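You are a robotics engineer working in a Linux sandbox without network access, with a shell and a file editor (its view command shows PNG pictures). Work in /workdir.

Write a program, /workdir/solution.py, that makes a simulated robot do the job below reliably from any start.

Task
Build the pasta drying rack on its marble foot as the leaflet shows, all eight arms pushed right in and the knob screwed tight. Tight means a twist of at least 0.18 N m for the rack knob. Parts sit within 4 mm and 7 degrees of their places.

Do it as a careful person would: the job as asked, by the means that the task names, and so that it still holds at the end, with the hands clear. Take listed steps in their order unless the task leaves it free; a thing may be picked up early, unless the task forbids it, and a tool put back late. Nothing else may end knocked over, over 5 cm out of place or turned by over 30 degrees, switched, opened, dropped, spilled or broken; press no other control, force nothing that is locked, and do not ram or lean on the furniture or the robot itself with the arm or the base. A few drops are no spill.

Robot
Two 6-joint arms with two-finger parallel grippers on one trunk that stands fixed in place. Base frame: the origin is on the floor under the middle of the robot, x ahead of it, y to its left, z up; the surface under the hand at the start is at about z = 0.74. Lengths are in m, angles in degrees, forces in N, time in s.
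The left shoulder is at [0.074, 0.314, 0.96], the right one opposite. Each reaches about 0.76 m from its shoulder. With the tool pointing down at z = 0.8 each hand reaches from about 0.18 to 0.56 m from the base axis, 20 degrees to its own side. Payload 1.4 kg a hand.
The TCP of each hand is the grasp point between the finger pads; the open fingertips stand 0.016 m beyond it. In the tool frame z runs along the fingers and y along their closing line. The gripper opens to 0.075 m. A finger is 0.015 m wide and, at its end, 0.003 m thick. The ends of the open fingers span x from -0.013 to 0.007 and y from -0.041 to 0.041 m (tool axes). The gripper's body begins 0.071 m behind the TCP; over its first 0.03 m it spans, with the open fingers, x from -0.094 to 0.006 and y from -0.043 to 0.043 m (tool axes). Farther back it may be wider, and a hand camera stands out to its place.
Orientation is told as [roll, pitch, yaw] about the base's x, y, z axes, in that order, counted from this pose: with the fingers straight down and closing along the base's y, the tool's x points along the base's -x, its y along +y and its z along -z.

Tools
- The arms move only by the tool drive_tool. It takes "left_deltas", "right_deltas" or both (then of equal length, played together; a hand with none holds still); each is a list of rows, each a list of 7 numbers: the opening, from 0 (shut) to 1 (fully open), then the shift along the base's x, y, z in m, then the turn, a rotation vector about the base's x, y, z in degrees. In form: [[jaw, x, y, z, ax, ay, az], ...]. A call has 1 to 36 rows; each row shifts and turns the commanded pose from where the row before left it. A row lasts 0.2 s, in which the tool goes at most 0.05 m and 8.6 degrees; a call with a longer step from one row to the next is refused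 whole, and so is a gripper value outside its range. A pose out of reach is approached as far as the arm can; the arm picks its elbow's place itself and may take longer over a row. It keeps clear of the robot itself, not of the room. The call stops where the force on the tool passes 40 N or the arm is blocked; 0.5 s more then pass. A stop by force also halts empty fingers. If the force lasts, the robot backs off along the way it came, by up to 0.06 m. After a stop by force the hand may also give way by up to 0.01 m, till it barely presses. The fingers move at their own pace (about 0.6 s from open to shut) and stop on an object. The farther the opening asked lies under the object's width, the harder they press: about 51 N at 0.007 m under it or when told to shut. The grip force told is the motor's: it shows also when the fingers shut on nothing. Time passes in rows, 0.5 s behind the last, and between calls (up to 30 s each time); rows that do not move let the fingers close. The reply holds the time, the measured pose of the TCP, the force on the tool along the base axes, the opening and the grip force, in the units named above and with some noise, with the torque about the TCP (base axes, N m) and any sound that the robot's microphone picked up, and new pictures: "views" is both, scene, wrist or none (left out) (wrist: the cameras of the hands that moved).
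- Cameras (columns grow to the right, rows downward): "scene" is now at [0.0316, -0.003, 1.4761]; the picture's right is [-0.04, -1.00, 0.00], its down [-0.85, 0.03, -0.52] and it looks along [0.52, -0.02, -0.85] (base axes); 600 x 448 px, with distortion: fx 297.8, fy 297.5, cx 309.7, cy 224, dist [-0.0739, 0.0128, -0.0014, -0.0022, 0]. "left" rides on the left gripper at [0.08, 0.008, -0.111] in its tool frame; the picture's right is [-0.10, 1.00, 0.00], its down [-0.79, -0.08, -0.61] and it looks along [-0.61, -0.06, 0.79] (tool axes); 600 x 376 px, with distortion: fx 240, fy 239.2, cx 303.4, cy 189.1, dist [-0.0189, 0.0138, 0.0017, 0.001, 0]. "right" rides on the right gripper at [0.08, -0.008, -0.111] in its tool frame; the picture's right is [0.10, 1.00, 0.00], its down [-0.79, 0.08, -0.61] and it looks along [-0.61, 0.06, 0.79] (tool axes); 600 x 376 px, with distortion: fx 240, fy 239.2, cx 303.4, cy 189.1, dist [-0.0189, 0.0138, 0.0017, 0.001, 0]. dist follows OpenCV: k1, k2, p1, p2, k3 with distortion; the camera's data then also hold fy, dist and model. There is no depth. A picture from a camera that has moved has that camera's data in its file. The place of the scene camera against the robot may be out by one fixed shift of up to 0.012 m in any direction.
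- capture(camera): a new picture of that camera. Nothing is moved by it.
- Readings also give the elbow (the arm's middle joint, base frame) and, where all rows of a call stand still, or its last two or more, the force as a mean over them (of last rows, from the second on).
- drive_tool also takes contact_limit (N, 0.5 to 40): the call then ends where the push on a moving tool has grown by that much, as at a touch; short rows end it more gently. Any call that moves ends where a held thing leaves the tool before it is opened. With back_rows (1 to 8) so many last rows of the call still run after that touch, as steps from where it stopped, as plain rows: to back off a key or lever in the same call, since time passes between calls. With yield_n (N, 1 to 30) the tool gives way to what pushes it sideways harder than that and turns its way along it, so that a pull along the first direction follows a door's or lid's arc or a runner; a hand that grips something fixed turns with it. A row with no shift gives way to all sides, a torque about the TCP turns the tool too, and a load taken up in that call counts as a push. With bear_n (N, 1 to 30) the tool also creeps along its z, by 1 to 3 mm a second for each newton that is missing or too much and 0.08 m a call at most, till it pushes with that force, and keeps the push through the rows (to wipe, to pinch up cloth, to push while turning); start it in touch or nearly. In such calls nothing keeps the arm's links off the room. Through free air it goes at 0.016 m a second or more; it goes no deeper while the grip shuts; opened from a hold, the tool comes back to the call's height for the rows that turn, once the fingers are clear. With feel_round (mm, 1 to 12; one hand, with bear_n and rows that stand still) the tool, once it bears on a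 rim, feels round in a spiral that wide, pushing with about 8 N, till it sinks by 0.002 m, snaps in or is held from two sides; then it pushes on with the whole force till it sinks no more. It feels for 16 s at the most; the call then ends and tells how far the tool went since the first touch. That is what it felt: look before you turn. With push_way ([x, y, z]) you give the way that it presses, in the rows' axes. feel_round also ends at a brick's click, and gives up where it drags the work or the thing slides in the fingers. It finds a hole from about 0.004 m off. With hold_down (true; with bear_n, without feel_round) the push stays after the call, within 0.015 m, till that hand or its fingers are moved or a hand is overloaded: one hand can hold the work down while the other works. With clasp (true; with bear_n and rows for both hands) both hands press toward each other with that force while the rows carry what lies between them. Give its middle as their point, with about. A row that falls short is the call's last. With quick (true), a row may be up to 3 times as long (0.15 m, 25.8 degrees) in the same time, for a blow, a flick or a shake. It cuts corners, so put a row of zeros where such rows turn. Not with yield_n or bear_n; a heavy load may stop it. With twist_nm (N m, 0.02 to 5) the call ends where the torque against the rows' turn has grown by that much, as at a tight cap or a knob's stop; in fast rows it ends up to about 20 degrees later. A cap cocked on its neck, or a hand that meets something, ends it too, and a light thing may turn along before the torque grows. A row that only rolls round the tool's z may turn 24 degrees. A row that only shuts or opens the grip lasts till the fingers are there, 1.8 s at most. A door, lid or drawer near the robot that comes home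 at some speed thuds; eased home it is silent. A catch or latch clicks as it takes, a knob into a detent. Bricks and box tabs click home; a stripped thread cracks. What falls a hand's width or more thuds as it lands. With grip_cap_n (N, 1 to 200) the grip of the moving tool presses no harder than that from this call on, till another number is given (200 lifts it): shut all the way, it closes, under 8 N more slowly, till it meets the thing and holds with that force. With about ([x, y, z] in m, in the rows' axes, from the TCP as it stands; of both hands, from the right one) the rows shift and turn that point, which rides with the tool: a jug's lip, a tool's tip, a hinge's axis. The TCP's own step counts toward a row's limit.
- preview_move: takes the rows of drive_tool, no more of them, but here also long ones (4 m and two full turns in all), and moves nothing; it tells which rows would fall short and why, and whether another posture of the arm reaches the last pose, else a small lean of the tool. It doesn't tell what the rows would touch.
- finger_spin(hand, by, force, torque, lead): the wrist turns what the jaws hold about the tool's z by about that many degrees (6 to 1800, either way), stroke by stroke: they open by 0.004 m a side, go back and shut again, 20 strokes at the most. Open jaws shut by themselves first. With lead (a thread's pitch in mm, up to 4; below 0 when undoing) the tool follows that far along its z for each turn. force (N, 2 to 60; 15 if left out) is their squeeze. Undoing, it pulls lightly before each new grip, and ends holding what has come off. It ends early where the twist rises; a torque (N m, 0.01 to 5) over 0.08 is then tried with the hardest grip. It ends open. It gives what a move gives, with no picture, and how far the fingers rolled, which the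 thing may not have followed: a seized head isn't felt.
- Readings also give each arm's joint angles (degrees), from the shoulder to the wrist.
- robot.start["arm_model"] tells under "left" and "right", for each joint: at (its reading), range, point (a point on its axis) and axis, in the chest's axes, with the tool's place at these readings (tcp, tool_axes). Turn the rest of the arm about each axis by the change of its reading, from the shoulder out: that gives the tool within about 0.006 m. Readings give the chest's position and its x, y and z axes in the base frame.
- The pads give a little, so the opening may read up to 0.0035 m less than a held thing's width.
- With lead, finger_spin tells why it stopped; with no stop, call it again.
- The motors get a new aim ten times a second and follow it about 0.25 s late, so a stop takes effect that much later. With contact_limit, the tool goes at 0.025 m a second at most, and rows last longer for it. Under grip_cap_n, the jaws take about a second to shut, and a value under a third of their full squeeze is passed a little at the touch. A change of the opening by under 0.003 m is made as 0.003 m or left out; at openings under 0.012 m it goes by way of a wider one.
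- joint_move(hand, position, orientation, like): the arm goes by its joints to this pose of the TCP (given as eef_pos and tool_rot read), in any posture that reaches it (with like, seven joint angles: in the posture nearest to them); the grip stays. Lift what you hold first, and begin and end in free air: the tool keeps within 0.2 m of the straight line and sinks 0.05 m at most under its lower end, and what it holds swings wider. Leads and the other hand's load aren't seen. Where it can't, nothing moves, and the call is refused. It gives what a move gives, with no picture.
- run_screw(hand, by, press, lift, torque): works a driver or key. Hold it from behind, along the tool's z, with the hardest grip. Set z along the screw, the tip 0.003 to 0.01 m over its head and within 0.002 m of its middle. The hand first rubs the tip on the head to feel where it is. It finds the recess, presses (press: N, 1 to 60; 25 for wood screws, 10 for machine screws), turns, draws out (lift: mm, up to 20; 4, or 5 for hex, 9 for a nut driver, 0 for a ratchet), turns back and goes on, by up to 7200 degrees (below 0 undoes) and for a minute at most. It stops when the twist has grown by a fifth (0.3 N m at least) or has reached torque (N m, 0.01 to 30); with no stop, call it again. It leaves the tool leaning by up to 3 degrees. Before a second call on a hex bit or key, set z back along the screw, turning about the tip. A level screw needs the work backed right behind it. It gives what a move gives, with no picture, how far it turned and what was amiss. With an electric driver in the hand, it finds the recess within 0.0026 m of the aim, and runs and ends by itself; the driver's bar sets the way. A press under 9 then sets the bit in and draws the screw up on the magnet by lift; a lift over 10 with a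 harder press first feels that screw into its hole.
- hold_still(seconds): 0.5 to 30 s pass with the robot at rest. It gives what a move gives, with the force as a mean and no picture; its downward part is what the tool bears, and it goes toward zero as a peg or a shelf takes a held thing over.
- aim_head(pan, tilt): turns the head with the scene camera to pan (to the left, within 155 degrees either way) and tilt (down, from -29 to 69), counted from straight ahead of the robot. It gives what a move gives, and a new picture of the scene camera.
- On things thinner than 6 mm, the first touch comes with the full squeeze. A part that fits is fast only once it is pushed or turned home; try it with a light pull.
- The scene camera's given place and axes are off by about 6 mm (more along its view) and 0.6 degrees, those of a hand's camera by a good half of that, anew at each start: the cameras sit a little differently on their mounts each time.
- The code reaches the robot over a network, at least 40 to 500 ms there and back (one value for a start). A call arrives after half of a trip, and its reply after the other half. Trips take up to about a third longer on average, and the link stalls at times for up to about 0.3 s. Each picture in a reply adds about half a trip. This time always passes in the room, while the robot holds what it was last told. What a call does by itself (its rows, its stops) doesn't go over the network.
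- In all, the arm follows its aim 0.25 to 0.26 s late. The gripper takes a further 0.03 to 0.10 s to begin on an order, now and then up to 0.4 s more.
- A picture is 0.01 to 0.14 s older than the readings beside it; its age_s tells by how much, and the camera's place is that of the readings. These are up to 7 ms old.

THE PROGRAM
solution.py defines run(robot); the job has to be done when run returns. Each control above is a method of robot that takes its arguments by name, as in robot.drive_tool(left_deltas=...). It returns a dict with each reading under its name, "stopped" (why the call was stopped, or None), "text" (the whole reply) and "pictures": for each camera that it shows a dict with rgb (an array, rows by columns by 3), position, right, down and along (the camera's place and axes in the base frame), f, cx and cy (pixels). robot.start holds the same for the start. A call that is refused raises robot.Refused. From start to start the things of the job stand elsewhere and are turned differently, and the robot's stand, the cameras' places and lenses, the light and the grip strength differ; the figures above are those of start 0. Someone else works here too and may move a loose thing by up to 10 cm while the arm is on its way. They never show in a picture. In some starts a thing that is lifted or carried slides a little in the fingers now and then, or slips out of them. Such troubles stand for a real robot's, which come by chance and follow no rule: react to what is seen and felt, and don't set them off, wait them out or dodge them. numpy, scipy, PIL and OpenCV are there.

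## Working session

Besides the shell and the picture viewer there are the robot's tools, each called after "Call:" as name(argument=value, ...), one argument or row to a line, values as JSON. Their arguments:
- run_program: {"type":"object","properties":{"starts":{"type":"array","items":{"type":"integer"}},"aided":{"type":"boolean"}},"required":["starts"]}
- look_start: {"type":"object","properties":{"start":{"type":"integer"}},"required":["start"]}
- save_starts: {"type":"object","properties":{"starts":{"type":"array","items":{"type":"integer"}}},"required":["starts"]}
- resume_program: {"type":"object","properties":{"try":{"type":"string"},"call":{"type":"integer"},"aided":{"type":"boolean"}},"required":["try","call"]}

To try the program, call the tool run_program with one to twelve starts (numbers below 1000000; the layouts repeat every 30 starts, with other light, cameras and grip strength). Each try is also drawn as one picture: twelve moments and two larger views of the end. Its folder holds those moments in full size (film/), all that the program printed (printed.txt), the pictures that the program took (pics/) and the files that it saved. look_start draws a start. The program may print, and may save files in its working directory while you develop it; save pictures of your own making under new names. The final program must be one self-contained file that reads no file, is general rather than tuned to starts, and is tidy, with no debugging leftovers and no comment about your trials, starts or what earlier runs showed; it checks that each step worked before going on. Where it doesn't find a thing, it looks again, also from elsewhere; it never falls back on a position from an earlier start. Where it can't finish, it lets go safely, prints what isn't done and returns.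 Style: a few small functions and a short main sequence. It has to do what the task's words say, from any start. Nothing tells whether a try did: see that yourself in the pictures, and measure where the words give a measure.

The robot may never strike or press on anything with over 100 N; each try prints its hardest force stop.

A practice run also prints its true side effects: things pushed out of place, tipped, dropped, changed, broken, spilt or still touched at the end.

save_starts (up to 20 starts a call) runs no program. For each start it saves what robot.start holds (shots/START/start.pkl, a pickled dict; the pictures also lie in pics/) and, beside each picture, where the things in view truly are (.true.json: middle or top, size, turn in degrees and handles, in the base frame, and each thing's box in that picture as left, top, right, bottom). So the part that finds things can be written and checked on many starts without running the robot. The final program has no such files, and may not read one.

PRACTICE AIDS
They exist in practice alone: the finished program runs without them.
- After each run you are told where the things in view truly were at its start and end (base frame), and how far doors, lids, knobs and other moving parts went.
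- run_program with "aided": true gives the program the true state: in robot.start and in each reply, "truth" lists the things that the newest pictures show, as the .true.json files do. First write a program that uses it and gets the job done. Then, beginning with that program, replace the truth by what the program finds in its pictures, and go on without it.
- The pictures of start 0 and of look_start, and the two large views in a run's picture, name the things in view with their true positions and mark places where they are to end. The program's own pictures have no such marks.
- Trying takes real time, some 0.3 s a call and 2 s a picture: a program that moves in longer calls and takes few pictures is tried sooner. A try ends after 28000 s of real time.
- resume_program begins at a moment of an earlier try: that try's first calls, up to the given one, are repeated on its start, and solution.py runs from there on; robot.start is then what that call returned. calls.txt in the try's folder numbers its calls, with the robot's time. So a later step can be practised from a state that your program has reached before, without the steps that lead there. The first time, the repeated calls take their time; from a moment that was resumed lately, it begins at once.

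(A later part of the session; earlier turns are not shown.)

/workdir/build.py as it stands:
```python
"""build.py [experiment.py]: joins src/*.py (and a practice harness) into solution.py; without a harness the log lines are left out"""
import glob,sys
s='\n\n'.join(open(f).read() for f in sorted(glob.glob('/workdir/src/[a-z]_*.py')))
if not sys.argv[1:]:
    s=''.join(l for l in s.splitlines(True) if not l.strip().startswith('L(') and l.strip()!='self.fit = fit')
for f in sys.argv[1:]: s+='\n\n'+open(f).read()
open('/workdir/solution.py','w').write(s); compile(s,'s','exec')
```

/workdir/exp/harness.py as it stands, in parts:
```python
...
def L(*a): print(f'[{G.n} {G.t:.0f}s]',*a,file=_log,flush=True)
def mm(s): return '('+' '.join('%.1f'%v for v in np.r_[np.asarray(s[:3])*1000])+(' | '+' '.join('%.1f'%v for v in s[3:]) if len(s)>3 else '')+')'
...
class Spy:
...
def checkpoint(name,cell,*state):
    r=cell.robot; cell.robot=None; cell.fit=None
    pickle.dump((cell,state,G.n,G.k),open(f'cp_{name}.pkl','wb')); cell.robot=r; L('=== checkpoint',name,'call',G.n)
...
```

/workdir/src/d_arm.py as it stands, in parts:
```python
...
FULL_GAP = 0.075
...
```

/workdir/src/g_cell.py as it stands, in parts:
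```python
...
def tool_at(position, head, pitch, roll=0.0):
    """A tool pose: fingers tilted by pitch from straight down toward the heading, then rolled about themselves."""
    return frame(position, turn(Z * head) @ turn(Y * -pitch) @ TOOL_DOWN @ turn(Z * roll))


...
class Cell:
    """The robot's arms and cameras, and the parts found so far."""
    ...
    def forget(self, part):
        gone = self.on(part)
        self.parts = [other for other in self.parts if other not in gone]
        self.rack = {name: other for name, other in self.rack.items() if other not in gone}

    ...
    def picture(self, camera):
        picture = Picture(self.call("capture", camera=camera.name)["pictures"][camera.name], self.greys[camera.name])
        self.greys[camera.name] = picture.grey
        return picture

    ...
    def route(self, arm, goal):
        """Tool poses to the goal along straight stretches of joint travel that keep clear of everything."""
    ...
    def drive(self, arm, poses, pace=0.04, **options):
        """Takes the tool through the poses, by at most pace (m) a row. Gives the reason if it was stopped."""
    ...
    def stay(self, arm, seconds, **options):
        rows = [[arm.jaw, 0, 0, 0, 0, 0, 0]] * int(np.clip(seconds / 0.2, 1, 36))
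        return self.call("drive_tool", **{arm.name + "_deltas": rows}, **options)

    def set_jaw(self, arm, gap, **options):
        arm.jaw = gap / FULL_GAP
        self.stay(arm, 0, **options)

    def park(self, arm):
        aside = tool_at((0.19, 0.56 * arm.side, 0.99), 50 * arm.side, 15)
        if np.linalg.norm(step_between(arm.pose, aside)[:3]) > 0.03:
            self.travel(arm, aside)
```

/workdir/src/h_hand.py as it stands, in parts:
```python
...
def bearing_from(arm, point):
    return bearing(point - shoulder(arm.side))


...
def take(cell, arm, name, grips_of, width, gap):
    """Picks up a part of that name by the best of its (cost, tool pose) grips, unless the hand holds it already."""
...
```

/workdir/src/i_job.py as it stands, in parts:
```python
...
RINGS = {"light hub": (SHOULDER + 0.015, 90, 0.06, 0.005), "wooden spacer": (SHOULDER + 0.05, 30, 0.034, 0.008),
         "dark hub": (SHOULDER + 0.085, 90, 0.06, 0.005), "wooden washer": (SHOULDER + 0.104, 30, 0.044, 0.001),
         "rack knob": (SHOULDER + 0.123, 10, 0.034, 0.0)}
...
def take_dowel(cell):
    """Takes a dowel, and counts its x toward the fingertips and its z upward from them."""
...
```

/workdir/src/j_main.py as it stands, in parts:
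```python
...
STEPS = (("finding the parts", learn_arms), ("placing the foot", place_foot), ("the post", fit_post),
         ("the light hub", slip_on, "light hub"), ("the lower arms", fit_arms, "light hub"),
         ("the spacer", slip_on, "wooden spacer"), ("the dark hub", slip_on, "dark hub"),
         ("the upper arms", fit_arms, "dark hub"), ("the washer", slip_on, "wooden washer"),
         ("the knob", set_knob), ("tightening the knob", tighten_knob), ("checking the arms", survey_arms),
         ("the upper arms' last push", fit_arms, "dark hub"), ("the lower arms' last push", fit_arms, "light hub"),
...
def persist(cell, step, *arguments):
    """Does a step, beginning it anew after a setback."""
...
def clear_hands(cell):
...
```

```bash
cd /workdir && cat > exp/drop1.py <<'EOF'
LIMIT=1700
def grab(cell,name):
    if name=='rack arm': return take_dowel(cell)
    if name=='rack post': return take(cell,cell.right,name,post_grips,0.028,0.042)
    w=RINGS[name][2]
    return take(cell,cell.right,name,ring_grips,w,min(w+0.018,FULL_GAP))
def slip(cell,name,rng):
    arm=cell.left if name=='rack arm' else cell.right; part=arm.load; foot=cell.rack['marble foot']
    share=rng.choice([0,rng.random()*0.5,rng.random()*0.85])
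    if name=='rack arm': goal=tool_at(foot.position+(0.0,0.15,0.23),-90,45)
    elif name=='rack post': goal=tool_at(foot.position+Z*0.19,bearing_from(arm,foot.position),82)
    else: goal=tool_at(foot.position+Z*0.33,bearing_from(arm,foot.position),48)
    if share:
        way=cell.route(arm,goal); way=way[:int(len(way)*share)+1]; cell.drive(arm,way)
    at=part.position; w=arm.width; arm.load=None; cell.forget(part)
    cell.set_jaw(arm,min(w+0.008,FULL_GAP)); cell.stay(arm,1.0)
    before=[t for t in G.truth]
    cell.park(arm); cell.picture(cell.head)
    c=[t for t in G.truth if t['name']==name]
    if name=='rack arm': c=[t for t in c if not any(np.linalg.norm(np.subtract(t['centre'],h))<0.004 for h in G.homes)]
    L('DROP',name,'share %.2f from'%share,mm(at),'->',[(t['centre'],t['yaw'],t['tilt']) for t in c])
def main(robot):
    cell=Cell(Spy(robot)); rng=np.random.default_rng(int(1e4*abs(robot.start['right_eef_pos'][1])))
    for i in (0,1): persist(cell,STEPS[i][1])
    checkpoint('1',cell)
    for name in ['rack arm','rack arm','rack knob','wooden washer','dark hub','wooden spacer','light hub','rack post']:
        try:
            cell.picture(cell.head); G.homes=[t['centre'] for t in G.truth if t['name']=='rack arm']
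            persist(cell,grab,name); slip(cell,name,rng)
        except Trouble as e: L('GAVE UP',name,e)
    clear_hands(cell); cell.picture(cell.head); checkpoint('mess',cell); print('done')
EOF
python3 build.py exp/harness.py exp/drop1.py
```

```text
(no output)
```

Call:
run_program(
  starts=[313,314,315,316,320,322,324,327],
  aided=true,
)

```text
start 313: the program ran to its end; ended at 442 s after 185 calls; force stops 0; side effects: none; picture: runs/038_start313/film.png
truly, at the start (base frame, m): marble foot middle [0.552, -0.186, 0.766], turned -93.0 degrees; rack post middle [0.457, -0.346, 0.772], turned -90.0 degrees; light hub middle [0.597, -0.477, 0.763], turned 45.0 degrees; rack arm middle [0.323, 0.178, 0.764], turned -94.0 degrees; rack arm middle [0.358, 0.176, 0.764], turned -94.0 degrees; rack arm middle [0.398, 0.173, 0.764], turned -94.0 degrees; rack arm middle [0.436, 0.171, 0.764], turned -94.0 degrees; dark hub middle [0.463, -0.407, 0.763], turned 98.0 degrees; rack arm middle [0.474, 0.168, 0.764], turned -94.0 degrees; rack arm middle [0.512, 0.165, 0.764], turned -94.0 degrees; rack arm middle [0.55, 0.163, 0.764], turned -94.0 degrees; rack arm middle [0.588, 0.16, 0.764], turned -94.0 degrees; wooden spacer middle [0.334, -0.495, 0.768], turned 126.0 degrees; wooden washer middle [0.418, -0.481, 0.76], turned 90.0 degrees; rack knob middle [0.28, -0.441, 0.759], turned 37.0 degrees; arm board middle [0.454, 0.169, 0.751], turned -94.0 degrees
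truly, at the end (base frame, m): marble foot middle [0.455, -0.117, 0.766], turned -68.0 degrees; rack post middle [0.548, -0.236, 0.754], turned 105.0 degrees; light hub middle [0.578, -0.489, 0.763], turned 41.0 degrees; rack arm middle [0.309, 0.15, 0.762], turned -61.0 degrees; rack arm middle [0.371, 0.184, 0.764], turned -105.0 degrees; rack arm middle [0.398, 0.173, 0.764], turned -94.0 degrees; rack arm middle [0.436, 0.171, 0.764], turned -94.0 degrees; dark hub middle [0.646, -0.315, 0.759], turned 133.0 degrees; rack arm middle [0.474, 0.168, 0.764], turned -94.0 degrees; rack arm middle [0.512, 0.165, 0.764], turned -94.0 degrees; rack arm middle [0.55, 0.163, 0.764], turned -94.0 degrees; rack arm middle [0.588, 0.16, 0.764], turned -94.0 degrees; wooden spacer middle [0.309, -0.273, 0.76], turned 133.0 degrees; wooden washer middle [0.531, -0.19, 0.744], turned -168.0 degrees; rack knob middle [0.361, -0.473, 0.763], turned 54.0 degrees; hub board middle [0.458, -0.42, 0.753], turned -90.0 degrees
done

start 314: the program ran to its end; ended at 412 s after 185 calls; force stops 0; side effects: none; picture: runs/038_start314/film.png
truly, at the start (base frame, m): marble foot middle [0.549, -0.127, 0.766], turned -73.0 degrees; rack post middle [0.44, -0.289, 0.772], turned -94.0 degrees; light hub middle [0.619, -0.476, 0.759], turned 4.0 degrees; rack arm middle [0.309, 0.231, 0.764], turned -82.0 degrees; rack arm middle [0.345, 0.236, 0.764], turned -82.0 degrees; rack arm middle [0.385, 0.241, 0.764], turned -82.0 degrees; rack arm middle [0.422, 0.246, 0.764], turned -82.0 degrees; dark hub middle [0.32, -0.347, 0.763], turned -27.0 degrees; rack arm middle [0.46, 0.252, 0.764], turned -82.0 degrees; rack arm middle [0.497, 0.257, 0.764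], turned -82.0 degrees; rack arm middle [0.535, 0.262, 0.764], turned -82.0 degrees; rack arm middle [0.573, 0.267, 0.764], turned -82.0 degrees; wooden spacer middle [0.488, -0.365, 0.768], turned 157.0 degrees; wooden washer middle [0.392, -0.421, 0.76], turned 86.0 degrees; rack knob middle [0.292, -0.439, 0.763], turned -109.0 degrees; hub board middle [0.436, -0.364, 0.753], turned -94.0 degrees
truly, at the end (base frame, m): marble foot middle [0.472, -0.046, 0.766], turned -59.0 degrees; rack post middle [0.509, -0.281, 0.769], turned 84.0 degrees; light hub middle [0.58, -0.181, 0.755], turned 22.0 degrees; rack arm middle [0.359, 0.057, 0.746], turned 154.0 degrees; rack arm middle [0.336, 0.235, 0.764], turned -71.0 degrees; rack arm middle [0.385, 0.241, 0.764], turned -82.0 degrees; rack arm middle [0.422, 0.246, 0.764], turned -82.0 degrees; dark hub middle [0.4, -0.198, 0.77], turned 56.0 degrees; rack arm middle [0.46, 0.252, 0.764], turned -82.0 degrees; rack arm middle [0.497, 0.257, 0.764], turned -82.0 degrees; rack arm middle [0.535, 0.262, 0.764], turned -82.0 degrees; rack arm middle [0.573, 0.267, 0.764], turned -82.0 degrees; wooden spacer middle [0.466, -0.212, 0.757], turned -88.0 degrees; wooden washer middle [0.368, -0.412, 0.757], turned 86.0 degrees; rack knob middle [0.39, -0.34, 0.763], turned -81.0 degrees; hub board middle [0.436, -0.364, 0.753], turned -94.0 degrees
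done

start 315: the program ran to its end; ended at 387 s after 188 calls; force stops 0; side effects: pasta hub was dropped, not set down; pasta hub was dropped, not set down; pasta post was dropped, not set down; picture: runs/038_start315/film.png
truly, at the start (base frame, m): marble foot middle [0.516, -0.114, 0.766], turned -74.0 degrees; rack post middle [0.48, -0.36, 0.772], turned -86.0 degrees; light hub middle [0.62, -0.51, 0.763], turned 25.0 degrees; rack arm middle [0.362, 0.249, 0.764], turned -95.0 degrees; rack arm middle [0.398, 0.246, 0.764], turned -95.0 degrees; rack arm middle [0.438, 0.242, 0.764], turned -95.0 degrees; rack arm middle [0.476, 0.239, 0.764], turned -95.0 degrees; dark hub middle [0.528, -0.513, 0.763], turned 105.0 degrees; rack arm middle [0.513, 0.236, 0.764], turned -95.0 degrees; rack arm middle [0.551, 0.233, 0.764], turned -95.0 degrees; rack arm middle [0.589, 0.23, 0.764], turned -95.0 degrees; rack arm middle [0.627, 0.226, 0.764], turned -95.0 degrees; wooden spacer middle [0.448, -0.415, 0.768], turned 94.0 degrees; wooden washer middle [0.45, -0.498, 0.76], turned 94.0 degrees; rack knob middle [0.353, -0.454, 0.763], turned -174.0 degrees; hub board middle [0.486, -0.435, 0.753], turned -86.0 degrees
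truly, at the end (base frame, m): marble foot middle [0.447, -0.087, 0.766], turned -62.0 degrees; rack post middle [0.494, -0.199, 0.754], turned 11.0 degrees; light hub middle [0.59, -0.304, 0.775], turned -25.0 degrees; rack arm middle [0.382, 0.256, 0.764], turned -95.0 degrees; rack arm middle [0.4, 0.244, 0.764], turned -95.0 degrees; rack arm middle [0.438, 0.242, 0.764], turned -95.0 degrees; rack arm middle [0.476, 0.239, 0.764], turned -95.0 degrees; dark hub middle [0.531, -0.262, 0.755], turned 136.0 degrees; rack arm middle [0.513, 0.236, 0.764], turned -95.0 degrees; rack arm middle [0.551, 0.233, 0.764], turned -95.0 degrees; rack arm middle [0.589, 0.23, 0.764], turned -95.0 degrees; rack arm middle [0.627, 0.226, 0.764], turned -95.0 degrees; wooden spacer middle [0.418, -0.399, 0.765], turned 6.0 degrees; wooden washer middle [0.644, -0.388, 0.752], turned 21.0 degrees; rack knob middle [0.356, -0.284, 0.757], turned -73.0 degrees; hub board middle [0.486, -0.435, 0.753], turned -86.0 degrees
done

start 316: the program ran to its end; ended at 374 s after 185 calls; force stops 0; side effects: none; picture: runs/038_start316/film.png
truly, at the start (base frame, m): marble foot middle [0.503, -0.002, 0.766], turned 104.0 degrees; rack post middle [0.508, -0.325, 0.772], turned -89.0 degrees; light hub middle [0.608, -0.221, 0.755], turned 52.0 degrees; rack arm middle [0.36, 0.231, 0.764], turned -91.0 degrees; rack arm middle [0.396, 0.23, 0.764], turned -91.0 degrees; rack arm middle [0.436, 0.229, 0.764], turned -91.0 degrees; rack arm middle [0.474, 0.228, 0.764], turned -91.0 degrees; dark hub middle [0.546, -0.469, 0.763], turned -89.0 degrees; rack arm middle [0.512, 0.227, 0.764], turned -91.0 degrees; rack arm middle [0.55, 0.226, 0.764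], turned -91.0 degrees; rack arm middle [0.588, 0.225, 0.764], turned -91.0 degrees; rack arm middle [0.626, 0.225, 0.764], turned -91.0 degrees; wooden spacer middle [0.471, -0.399, 0.768], turned 105.0 degrees; wooden washer middle [0.471, -0.461, 0.76], turned 91.0 degrees; rack knob middle [0.389, -0.391, 0.763], turned 96.0 degrees; hub board middle [0.51, -0.4, 0.753], turned -89.0 degrees
truly, at the end (base frame, m): marble foot middle [0.45, -0.072, 0.766], turned 121.0 degrees; rack post middle [0.513, -0.324, 0.772], turned -88.0 degrees; light hub middle [0.526, -0.1, 0.779], turned 25.0 degrees; rack arm middle [0.36, 0.236, 0.764], turned -91.0 degrees; rack arm middle [0.455, 0.218, 0.764], turned -92.0 degrees; rack arm middle [0.435, 0.229, 0.764], turned -92.0 degrees; rack arm middle [0.475, 0.228, 0.764], turned -91.0 degrees; dark hub middle [0.568, -0.262, 0.759], turned -90.0 degrees; rack arm middle [0.513, 0.227, 0.764], turned -91.0 degrees; rack arm middle [0.55, 0.226, 0.764], turned -91.0 degrees; rack arm middle [0.588, 0.225, 0.764], turned -91.0 degrees; rack arm middle [0.626, 0.224, 0.764], turned -91.0 degrees; wooden spacer middle [0.47, -0.384, 0.768], turned 104.0 degrees; wooden washer middle [0.45, -0.47, 0.758], turned 91.0 degrees; rack knob middle [0.458, -0.324, 0.801], turned 106.0 degrees; hub board middle [0.51, -0.4, 0.753], turned -89.0 degrees
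done

start 320: the program ran to its end; ended at 414 s after 183 calls; force stops 0; side effects: pasta spacer on the floor; picture: runs/038_start320/film.png
truly, at the start (base frame, m): marble foot middle [0.511, 0.016, 0.766], turned -92.0 degrees; rack post middle [0.443, -0.335, 0.772], turned -81.0 degrees; light hub middle [0.676, -0.349, 0.755], turned -175.0 degrees; rack arm middle [0.339, 0.283, 0.764], turned -94.0 degrees; rack arm middle [0.374, 0.28, 0.764], turned -94.0 degrees; rack arm middle [0.414, 0.277, 0.764], turned -94.0 degrees; rack arm middle [0.452, 0.274, 0.764], turned -94.0 degrees; dark hub middle [0.485, -0.391, 0.763], turned 105.0 degrees; rack arm middle [0.49, 0.272, 0.764], turned -94.0 degrees; rack arm middle [0.528, 0.269, 0.764], turned -94.0 degrees; rack arm middle [0.566, 0.266, 0.764], turned -94.0 degrees; rack arm middle [0.604, 0.263, 0.764], turned -94.0 degrees; wooden spacer middle [0.368, -0.237, 0.76], turned 151.0 degrees; wooden washer middle [0.426, -0.474, 0.76], turned 99.0 degrees; rack knob middle [0.32, -0.455, 0.763], turned 13.0 degrees; arm board middle [0.47, 0.273, 0.751], turned -94.0 degrees
truly, at the end (base frame, m): marble foot middle [0.455, -0.059, 0.766], turned -60.0 degrees; rack post middle [0.449, -0.332, 0.775], turned -81.0 degrees; light hub middle [0.656, -0.336, 0.755], turned -176.0 degrees; rack arm middle [0.475, 0.181, 0.758], turned -80.0 degrees; rack arm middle [0.589, 0.33, 0.762], turned -98.0 degrees; rack arm middle [0.415, 0.277, 0.764], turned -94.0 degrees; rack arm middle [0.452, 0.274, 0.764], turned -95.0 degrees; dark hub middle [0.467, -0.405, 0.763], turned 104.0 degrees; rack arm middle [0.491, 0.272, 0.764], turned -94.0 degrees; rack arm middle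 [0.529, 0.269, 0.764], turned -94.0 degrees; rack arm middle [0.566, 0.266, 0.764], turned -93.0 degrees; rack arm middle [0.605, 0.263, 0.764], turned -94.0 degrees; wooden spacer middle [0.023, -1.322, 0.017], turned 80.0 degrees; wooden washer middle [0.499, -0.273, 0.748], turned -105.0 degrees; rack knob middle [0.322, -0.068, 0.755], turned 90.0 degrees; hub board middle [0.456, -0.409, 0.753], turned -81.0 degrees
done

start 322: the program ran to its end; ended at 399 s after 183 calls; force stops 0; side effects: none; picture: runs/038_start322/film.png
truly, at the start (base frame, m): marble foot middle [0.494, -0.05, 0.766], turned 89.0 degrees; rack post middle [0.445, -0.393, 0.772], turned -94.0 degrees; light hub middle [0.634, -0.273, 0.755], turned 21.0 degrees; rack arm middle [0.331, 0.232, 0.764], turned -105.0 degrees; rack arm middle [0.366, 0.223, 0.764], turned -105.0 degrees; rack arm middle [0.405, 0.212, 0.764], turned -105.0 degrees; rack arm middle [0.441, 0.202, 0.764], turned -105.0 degrees; dark hub middle [0.404, -0.456, 0.763], turned 179.0 degrees; rack arm middle [0.478, 0.192, 0.764], turned -105.0 degrees; rack arm middle [0.514, 0.182, 0.764], turned -105.0 degrees; rack arm middle [0.551, 0.172, 0.764], turned -105.0 degrees; rack arm middle [0.588, 0.161, 0.764], turned -105.0 degrees; wooden spacer middle [0.462, -0.305, 0.76], turned 28.0 degrees; wooden washer middle [0.396, -0.524, 0.76], turned 86.0 degrees; rack knob middle [0.329, -0.518, 0.763], turned 86.0 degrees; hub board middle [0.44, -0.468, 0.753], turned -94.0 degrees
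truly, at the end (base frame, m): marble foot middle [0.449, -0.107, 0.766], turned 116.0 degrees; rack post middle [0.454, -0.39, 0.776], turned -94.0 degrees; light hub middle [0.591, -0.286, 0.755], turned 23.0 degrees; rack arm middle [0.329, 0.227, 0.764], turned -105.0 degrees; rack arm middle [0.364, 0.201, 0.766], turned -110.0 degrees; rack arm middle [0.405, 0.212, 0.764], turned -105.0 degrees; rack arm middle [0.441, 0.202, 0.764], turned -105.0 degrees; dark hub middle [0.4, -0.45, 0.763], turned 175.0 degrees; rack arm middle [0.478, 0.192, 0.764], turned -105.0 degrees; rack arm middle [0.515, 0.182, 0.764], turned -105.0 degrees; rack arm middle [0.551, 0.172, 0.764], turned -105.0 degrees; rack arm middle [0.588, 0.161, 0.764], turned -105.0 degrees; wooden spacer middle [0.439, -0.305, 0.76], turned 28.0 degrees; wooden washer middle [0.369, -0.534, 0.757], turned 89.0 degrees; rack knob middle [0.287, -0.554, 0.763], turned 75.0 degrees; hub board middle [0.44, -0.468, 0.753], turned -94.0 degrees
done

start 324: the program ran to its end; ended at 378 s after 182 calls; force stops 0; side effects: none; picture: runs/038_start324/film.png
truly, at the start (base frame, m): marble foot middle [0.545, -0.059, 0.766], turned -51.0 degrees; rack post middle [0.515, -0.375, 0.772], turned -95.0 degrees; light hub middle [0.65, -0.521, 0.763], turned 151.0 degrees; rack arm middle [0.383, 0.22, 0.764], turned -93.0 degrees; rack arm middle [0.418, 0.218, 0.764], turned -93.0 degrees; rack arm middle [0.458, 0.216, 0.764], turned -93.0 degrees; rack arm middle [0.496, 0.213, 0.764], turned -93.0 degrees; dark hub middle [0.539, -0.523, 0.763], turned -95.0 degrees; rack arm middle [0.534, 0.211, 0.764], turned -93.0 degrees; rack arm middle [0.572, 0.209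, 0.764], turned -93.0 degrees; rack arm middle [0.61, 0.207, 0.764], turned -93.0 degrees; rack arm middle [0.648, 0.205, 0.764], turned -93.0 degrees; wooden spacer middle [0.562, -0.288, 0.76], turned -143.0 degrees; wooden washer middle [0.465, -0.507, 0.76], turned 85.0 degrees; rack knob middle [0.37, -0.493, 0.763], turned -17.0 degrees; hub board middle [0.509, -0.45, 0.753], turned -95.0 degrees
truly, at the end (base frame, m): marble foot middle [0.439, -0.104, 0.766], turned -64.0 degrees; rack post middle [0.675, -0.291, 0.754], turned 15.0 degrees; light hub middle [0.628, -0.512, 0.763], turned 151.0 degrees; rack arm middle [0.371, 0.207, 0.761], turned -79.0 degrees; rack arm middle [0.42, 0.236, 0.764], turned -93.0 degrees; rack arm middle [0.458, 0.216, 0.764], turned -93.0 degrees; rack arm middle [0.496, 0.214, 0.764], turned -93.0 degrees; dark hub middle [0.523, -0.536, 0.763], turned -95.0 degrees; rack arm middle [0.534, 0.211, 0.764], turned -93.0 degrees; rack arm middle [0.572, 0.209, 0.764], turned -93.0 degrees; rack arm middle [0.61, 0.207, 0.764], turned -93.0 degrees; rack arm middle [0.647, 0.205, 0.764], turned -93.0 degrees; wooden spacer middle [0.488, -0.132, 0.784], turned -121.0 degrees; wooden washer middle [0.447, -0.487, 0.758], turned 85.0 degrees; rack knob middle [0.364, -0.471, 0.763], turned -16.0 degrees; hub board middle [0.509, -0.45, 0.753], turned -95.0 degrees
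done

start 327: the program ran to its end; ended at 376 s after 181 calls; force stops 0; side effects: none; picture: runs/038_start327/film.png
truly, at the start (base frame, m): marble foot middle [0.522, -0.04, 0.766], turned -63.0 degrees; rack post middle [0.5, -0.255, 0.772], turned -90.0 degrees; light hub middle [0.733, -0.21, 0.755], turned -160.0 degrees; rack arm middle [0.372, 0.258, 0.764], turned -75.0 degrees; rack arm middle [0.407, 0.268, 0.764], turned -75.0 degrees; rack arm middle [0.445, 0.278, 0.764], turned -75.0 degrees; rack arm middle [0.482, 0.288, 0.764], turned -75.0 degrees; dark hub middle [0.535, -0.4, 0.763], turned -90.0 degrees; rack arm middle [0.519, 0.298, 0.764], turned -75.0 degrees; rack arm middle [0.555, 0.308, 0.764], turned -75.0 degrees; rack arm middle [0.592, 0.317, 0.764], turned -75.0 degrees; rack arm middle [0.629, 0.327, 0.764], turned -75.0 degrees; wooden spacer middle [0.37, -0.425, 0.768], turned 173.0 degrees; wooden washer middle [0.46, -0.39, 0.76], turned 90.0 degrees; rack knob middle [0.337, -0.195, 0.755], turned -53.0 degrees; hub board middle [0.5, -0.33, 0.753], turned -90.0 degrees
truly, at the end (base frame, m): marble foot middle [0.457, -0.025, 0.766], turned -57.0 degrees; rack post middle [0.501, -0.261, 0.777], turned -90.0 degrees; light hub middle [0.673, -0.186, 0.755], turned -168.0 degrees; rack arm middle [0.366, 0.278, 0.764], turned -75.0 degrees; rack arm middle [0.42, 0.195, 0.761], turned -93.0 degrees; rack arm middle [0.445, 0.277, 0.764], turned -76.0 degrees; rack arm middle [0.482, 0.288, 0.764], turned -75.0 degrees; dark hub middle [0.526, -0.399, 0.763], turned -90.0 degrees; rack arm middle [0.519, 0.298, 0.764], turned -75.0 degrees; rack arm middle [0.555, 0.308, 0.764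], turned -75.0 degrees; rack arm middle [0.592, 0.317, 0.764], turned -75.0 degrees; rack arm middle [0.629, 0.327, 0.764], turned -75.0 degrees; wooden spacer middle [0.409, -0.403, 0.765], turned 140.0 degrees; wooden washer middle [0.448, -0.421, 0.756], turned 86.0 degrees; rack knob middle [0.386, -0.209, 0.76], turned -20.0 degrees
done
```

```bash
cd /workdir && for d in runs/038_start*; do echo "## $d"; grep -E 'DROP|GAVE' $d/log.txt | sed -E 's/^\[[0-9]+ [0-9]+s\] DROP //' | cut -c1-150; done; python3 - <<'EOF'
import glob,cv2,numpy as np
ims=[]
for d in sorted(glob.glob('/workdir/runs/038_start*')):
    f=sorted(glob.glob(d+'/pics/*scene*.png'))[-1]; im=cv2.imread(f)[90:330,110:560]; ims.append(cv2.resize(im,None,fx=1.6,fy=1.6,interpolation=cv2.INTER_CUBIC))
cv2.imwrite('/workdir/tmp/a.png',np.vstack([np.hstack(ims[i:i+2]) for i in range(0,8,2)]))
EOF
```

```text
## runs/038_start313
rack arm share 0.11 from (319.5 148.0 850.5) -> [([0.319, 0.153, 0.763], -51.0, 17)]
rack arm share 0.08 from (363.3 176.1 837.1) -> [([0.309, 0.15, 0.762], -61.0, 141), ([0.371, 0.184, 0.764], -105.0, 32)]
rack knob share 0.18 from (351.1 -379.8 849.2) -> [([0.361, -0.474, 0.763], 54.0, 0)]
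wooden washer share 0.75 from (497.3 -214.0 999.7) -> [([0.531, -0.19, 0.744], -168.0, 180)]
dark hub share 0.29 from (489.3 -340.4 885.4) -> [([0.644, -0.314, 0.759], 133.0, 172)]
wooden spacer share 0.63 from (474.4 -303.5 955.2) -> [([0.309, -0.273, 0.76], 133.0, 0)]
light hub share 0.00 from (585.5 -499.1 819.6) -> [([0.578, -0.489, 0.763], 41.0, 0)]
rack post share 0.30 from (423.3 -325.8 790.0) -> [([0.548, -0.236, 0.754], 105.0, 90)]
## runs/038_start314
rack arm share 0.35 from (336.9 179.2 891.1) -> [([0.359, 0.057, 0.746], 154.0, 50)]
rack arm share 0.40 from (351.1 198.9 879.3) -> [([0.336, 0.235, 0.764], -71.0, 118)]
rack knob share 0.26 from (382.2 -337.4 872.9) -> [([0.39, -0.34, 0.763], -81.0, 0)]
wooden washer share 0.00 from (363.9 -408.7 820.1) -> [([0.368, -0.412, 0.757], 86.0, 14)]
dark hub share 0.40 from (397.5 -201.2 889.8) -> [([0.4, -0.198, 0.77], 56.0, 90)]
wooden spacer share 0.22 from (505.0 -282.6 878.8) -> [([0.466, -0.212, 0.757], -88.0, 90)]
light hub share 0.59 from (571.8 -176.0 976.7) -> [([0.58, -0.181, 0.755], 22.0, 0)]
rack post share 0.06 from (335.0 -267.5 827.6) -> [([0.509, -0.281, 0.769], 84.0, 98)]
## runs/038_start315
rack arm share 0.00 from (370.1 267.3 831.2) -> [([0.38, 0.252, 0.764], -94.0, 169)]
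rack arm share 0.00 from (393.4 264.9 832.2) -> [([0.382, 0.256, 0.764], -95.0, 77)]
rack knob share 0.41 from (469.4 -300.1 901.0) -> [([0.391, -0.282, 0.755], -83.0, 180)]
wooden washer share 0.46 from (526.9 -294.2 929.3) -> [([0.504, -0.316, 0.75], 163.0, 164)]
dark hub share 0.55 from (559.3 -251.8 948.8) -> [([0.536, -0.261, 0.755], 136.0, 0)]
wooden spacer share 0.00 from (447.3 -429.9 826.1) -> [([0.421, -0.399, 0.764], 1.0, 90)]
light hub share 0.42 from (610.8 -282.9 945.0) -> [([0.584, -0.301, 0.775], -1.0, 73)]
rack post share 0.39 from (473.0 -302.6 801.4) -> [([0.494, -0.199, 0.754], 11.0, 90)]
## runs/038_start316
rack arm share 0.00 from (367.6 235.3 831.8) -> [([0.36, 0.236, 0.764], -91.0, 11)]
rack arm share 0.19 from (460.7 214.7 858.0) -> [([0.455, 0.218, 0.764], -92.0, 47)]
rack knob share 0.35 from (454.3 -327.2 890.4) -> [([0.45, -0.326, 0.801], 106.0, 0)]
wooden washer share 0.00 from (450.0 -479.2 817.9) -> [([0.45, -0.47, 0.758], 91.0, 15)]
dark hub share 0.38 from (556.1 -310.0 918.7) -> [([0.568, -0.262, 0.759], -90.0, 8)]
wooden spacer share 0.03 from (457.8 -392.2 836.1) -> [([0.47, -0.385, 0.768], 104.0, 0)]
light hub share 0.70 from (515.6 -105.3 1000.5) -> [([0.526, -0.1, 0.779], 25.0, 0)]
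rack post share 0.00 from (370.0 -333.4 836.7) -> [([0.513, -0.324, 0.772], -88.0, 90)]
## runs/038_start320
rack arm share 0.43 from (452.8 189.8 910.8) -> [([0.477, 0.183, 0.76], -75.0, 92)]
rack arm share 0.18 from (423.3 251.9 866.0) -> [([0.589, 0.33, 0.762], -98.0, 78)]
rack knob share 0.36 from (441.0 -306.1 887.5) -> [([0.322, -0.068, 0.755], 90.0, 0)]
wooden washer share 0.38 from (512.7 -318.8 904.6) -> [([0.499, -0.273, 0.748], -105.0, 168)]
dark hub share 0.00 from (477.7 -415.8 823.1) -> [([0.467, -0.405, 0.763], 104.0, 0)]
wooden spacer share 0.26 from (413.9 -221.8 869.7) -> [([0.023, -1.322, 0.017], 80.0, 90)]
light hub share 0.00 from (660.7 -337.9 814.8) -> [([0.656, -0.336, 0.755], -176.0, 0)]
rack post share 0.00 from (310.9 -363.9 840.4) -> [([0.449, -0.332, 0.775], -81.0, 90)]
## runs/038_start322
rack arm share 0.00 from (338.3 236.0 832.8) -> [([0.329, 0.227, 0.764], -105.0, 11)]
rack arm share 0.04 from (380.2 209.0 834.5) -> [([0.364, 0.201, 0.766], -110.0, 79)]
rack knob share 0.19 from (383.2 -482.2 855.2) -> [([0.287, -0.554, 0.763], 75.0, 0)]
wooden washer share 0.00 from (382.0 -537.8 816.0) -> [([0.369, -0.535, 0.757], 89.0, 13)]
dark hub share 0.00 from (409.9 -432.9 821.2) -> [([0.4, -0.45, 0.763], 175.0, 0)]
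wooden spacer share 0.00 from (446.4 -304.0 816.9) -> [([0.439, -0.305, 0.76], 28.0, 0)]
light hub share 0.23 from (597.1 -211.9 890.8) -> [([0.591, -0.286, 0.755], 23.0, 0)]
rack post share 0.00 from (317.3 -384.0 839.1) -> [([0.454, -0.39, 0.776], -94.0, 90)]
## runs/038_start324
rack arm share 0.15 from (427.6 205.9 825.3) -> [([0.372, 0.207, 0.761], -79.0, 83)]
rack arm share 0.00 from (437.5 234.7 826.7) -> [([0.42, 0.236, 0.764], -93.0, 11)]
rack knob share 0.00 from (379.0 -482.5 820.4) -> [([0.364, -0.471, 0.763], -16.0, 0)]
wooden washer share 0.00 from (466.6 -504.4 817.6) -> [([0.447, -0.487, 0.758], 85.0, 16)]
dark hub share 0.00 from (532.4 -548.7 822.6) -> [([0.523, -0.536, 0.763], -95.0, 0)]
wooden spacer share 0.72 from (503.5 -135.7 1003.6) -> [([0.488, -0.132, 0.784], -121.0, 0)]
light hub share 0.00 from (641.5 -521.9 823.5) -> [([0.628, -0.512, 0.763], 151.0, 0)]
rack post share 0.43 from (523.2 -303.7 811.7) -> [([0.675, -0.291, 0.754], 15.0, 90)]
## runs/038_start327
rack arm share 0.00 from (369.4 278.6 823.2) -> [([0.366, 0.278, 0.764], -75.0, 11)]
rack arm share 0.48 from (461.1 210.6 879.2) -> [([0.42, 0.195, 0.761], -93.0, 140)]
rack knob share 0.25 from (393.0 -200.9 852.8) -> [([0.386, -0.209, 0.76], -20.0, 21)]
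wooden washer share 0.00 from (450.2 -418.0 820.0) -> [([0.448, -0.421, 0.756], 86.0, 12)]
dark hub share 0.03 from (526.9 -406.3 831.9) -> [([0.526, -0.399, 0.763], -90.0, 0)]
wooden spacer share 0.22 from (433.0 -382.2 873.6) -> [([0.409, -0.402, 0.765], 140.0, 90)]
light hub share 0.00 from (711.7 -208.1 810.7) -> [([0.673, -0.186, 0.755], -168.0, 0)]
rack post share 0.00 from (361.7 -261.1 842.1) -> [([0.501, -0.261, 0.777], -90.0, 90)]
```

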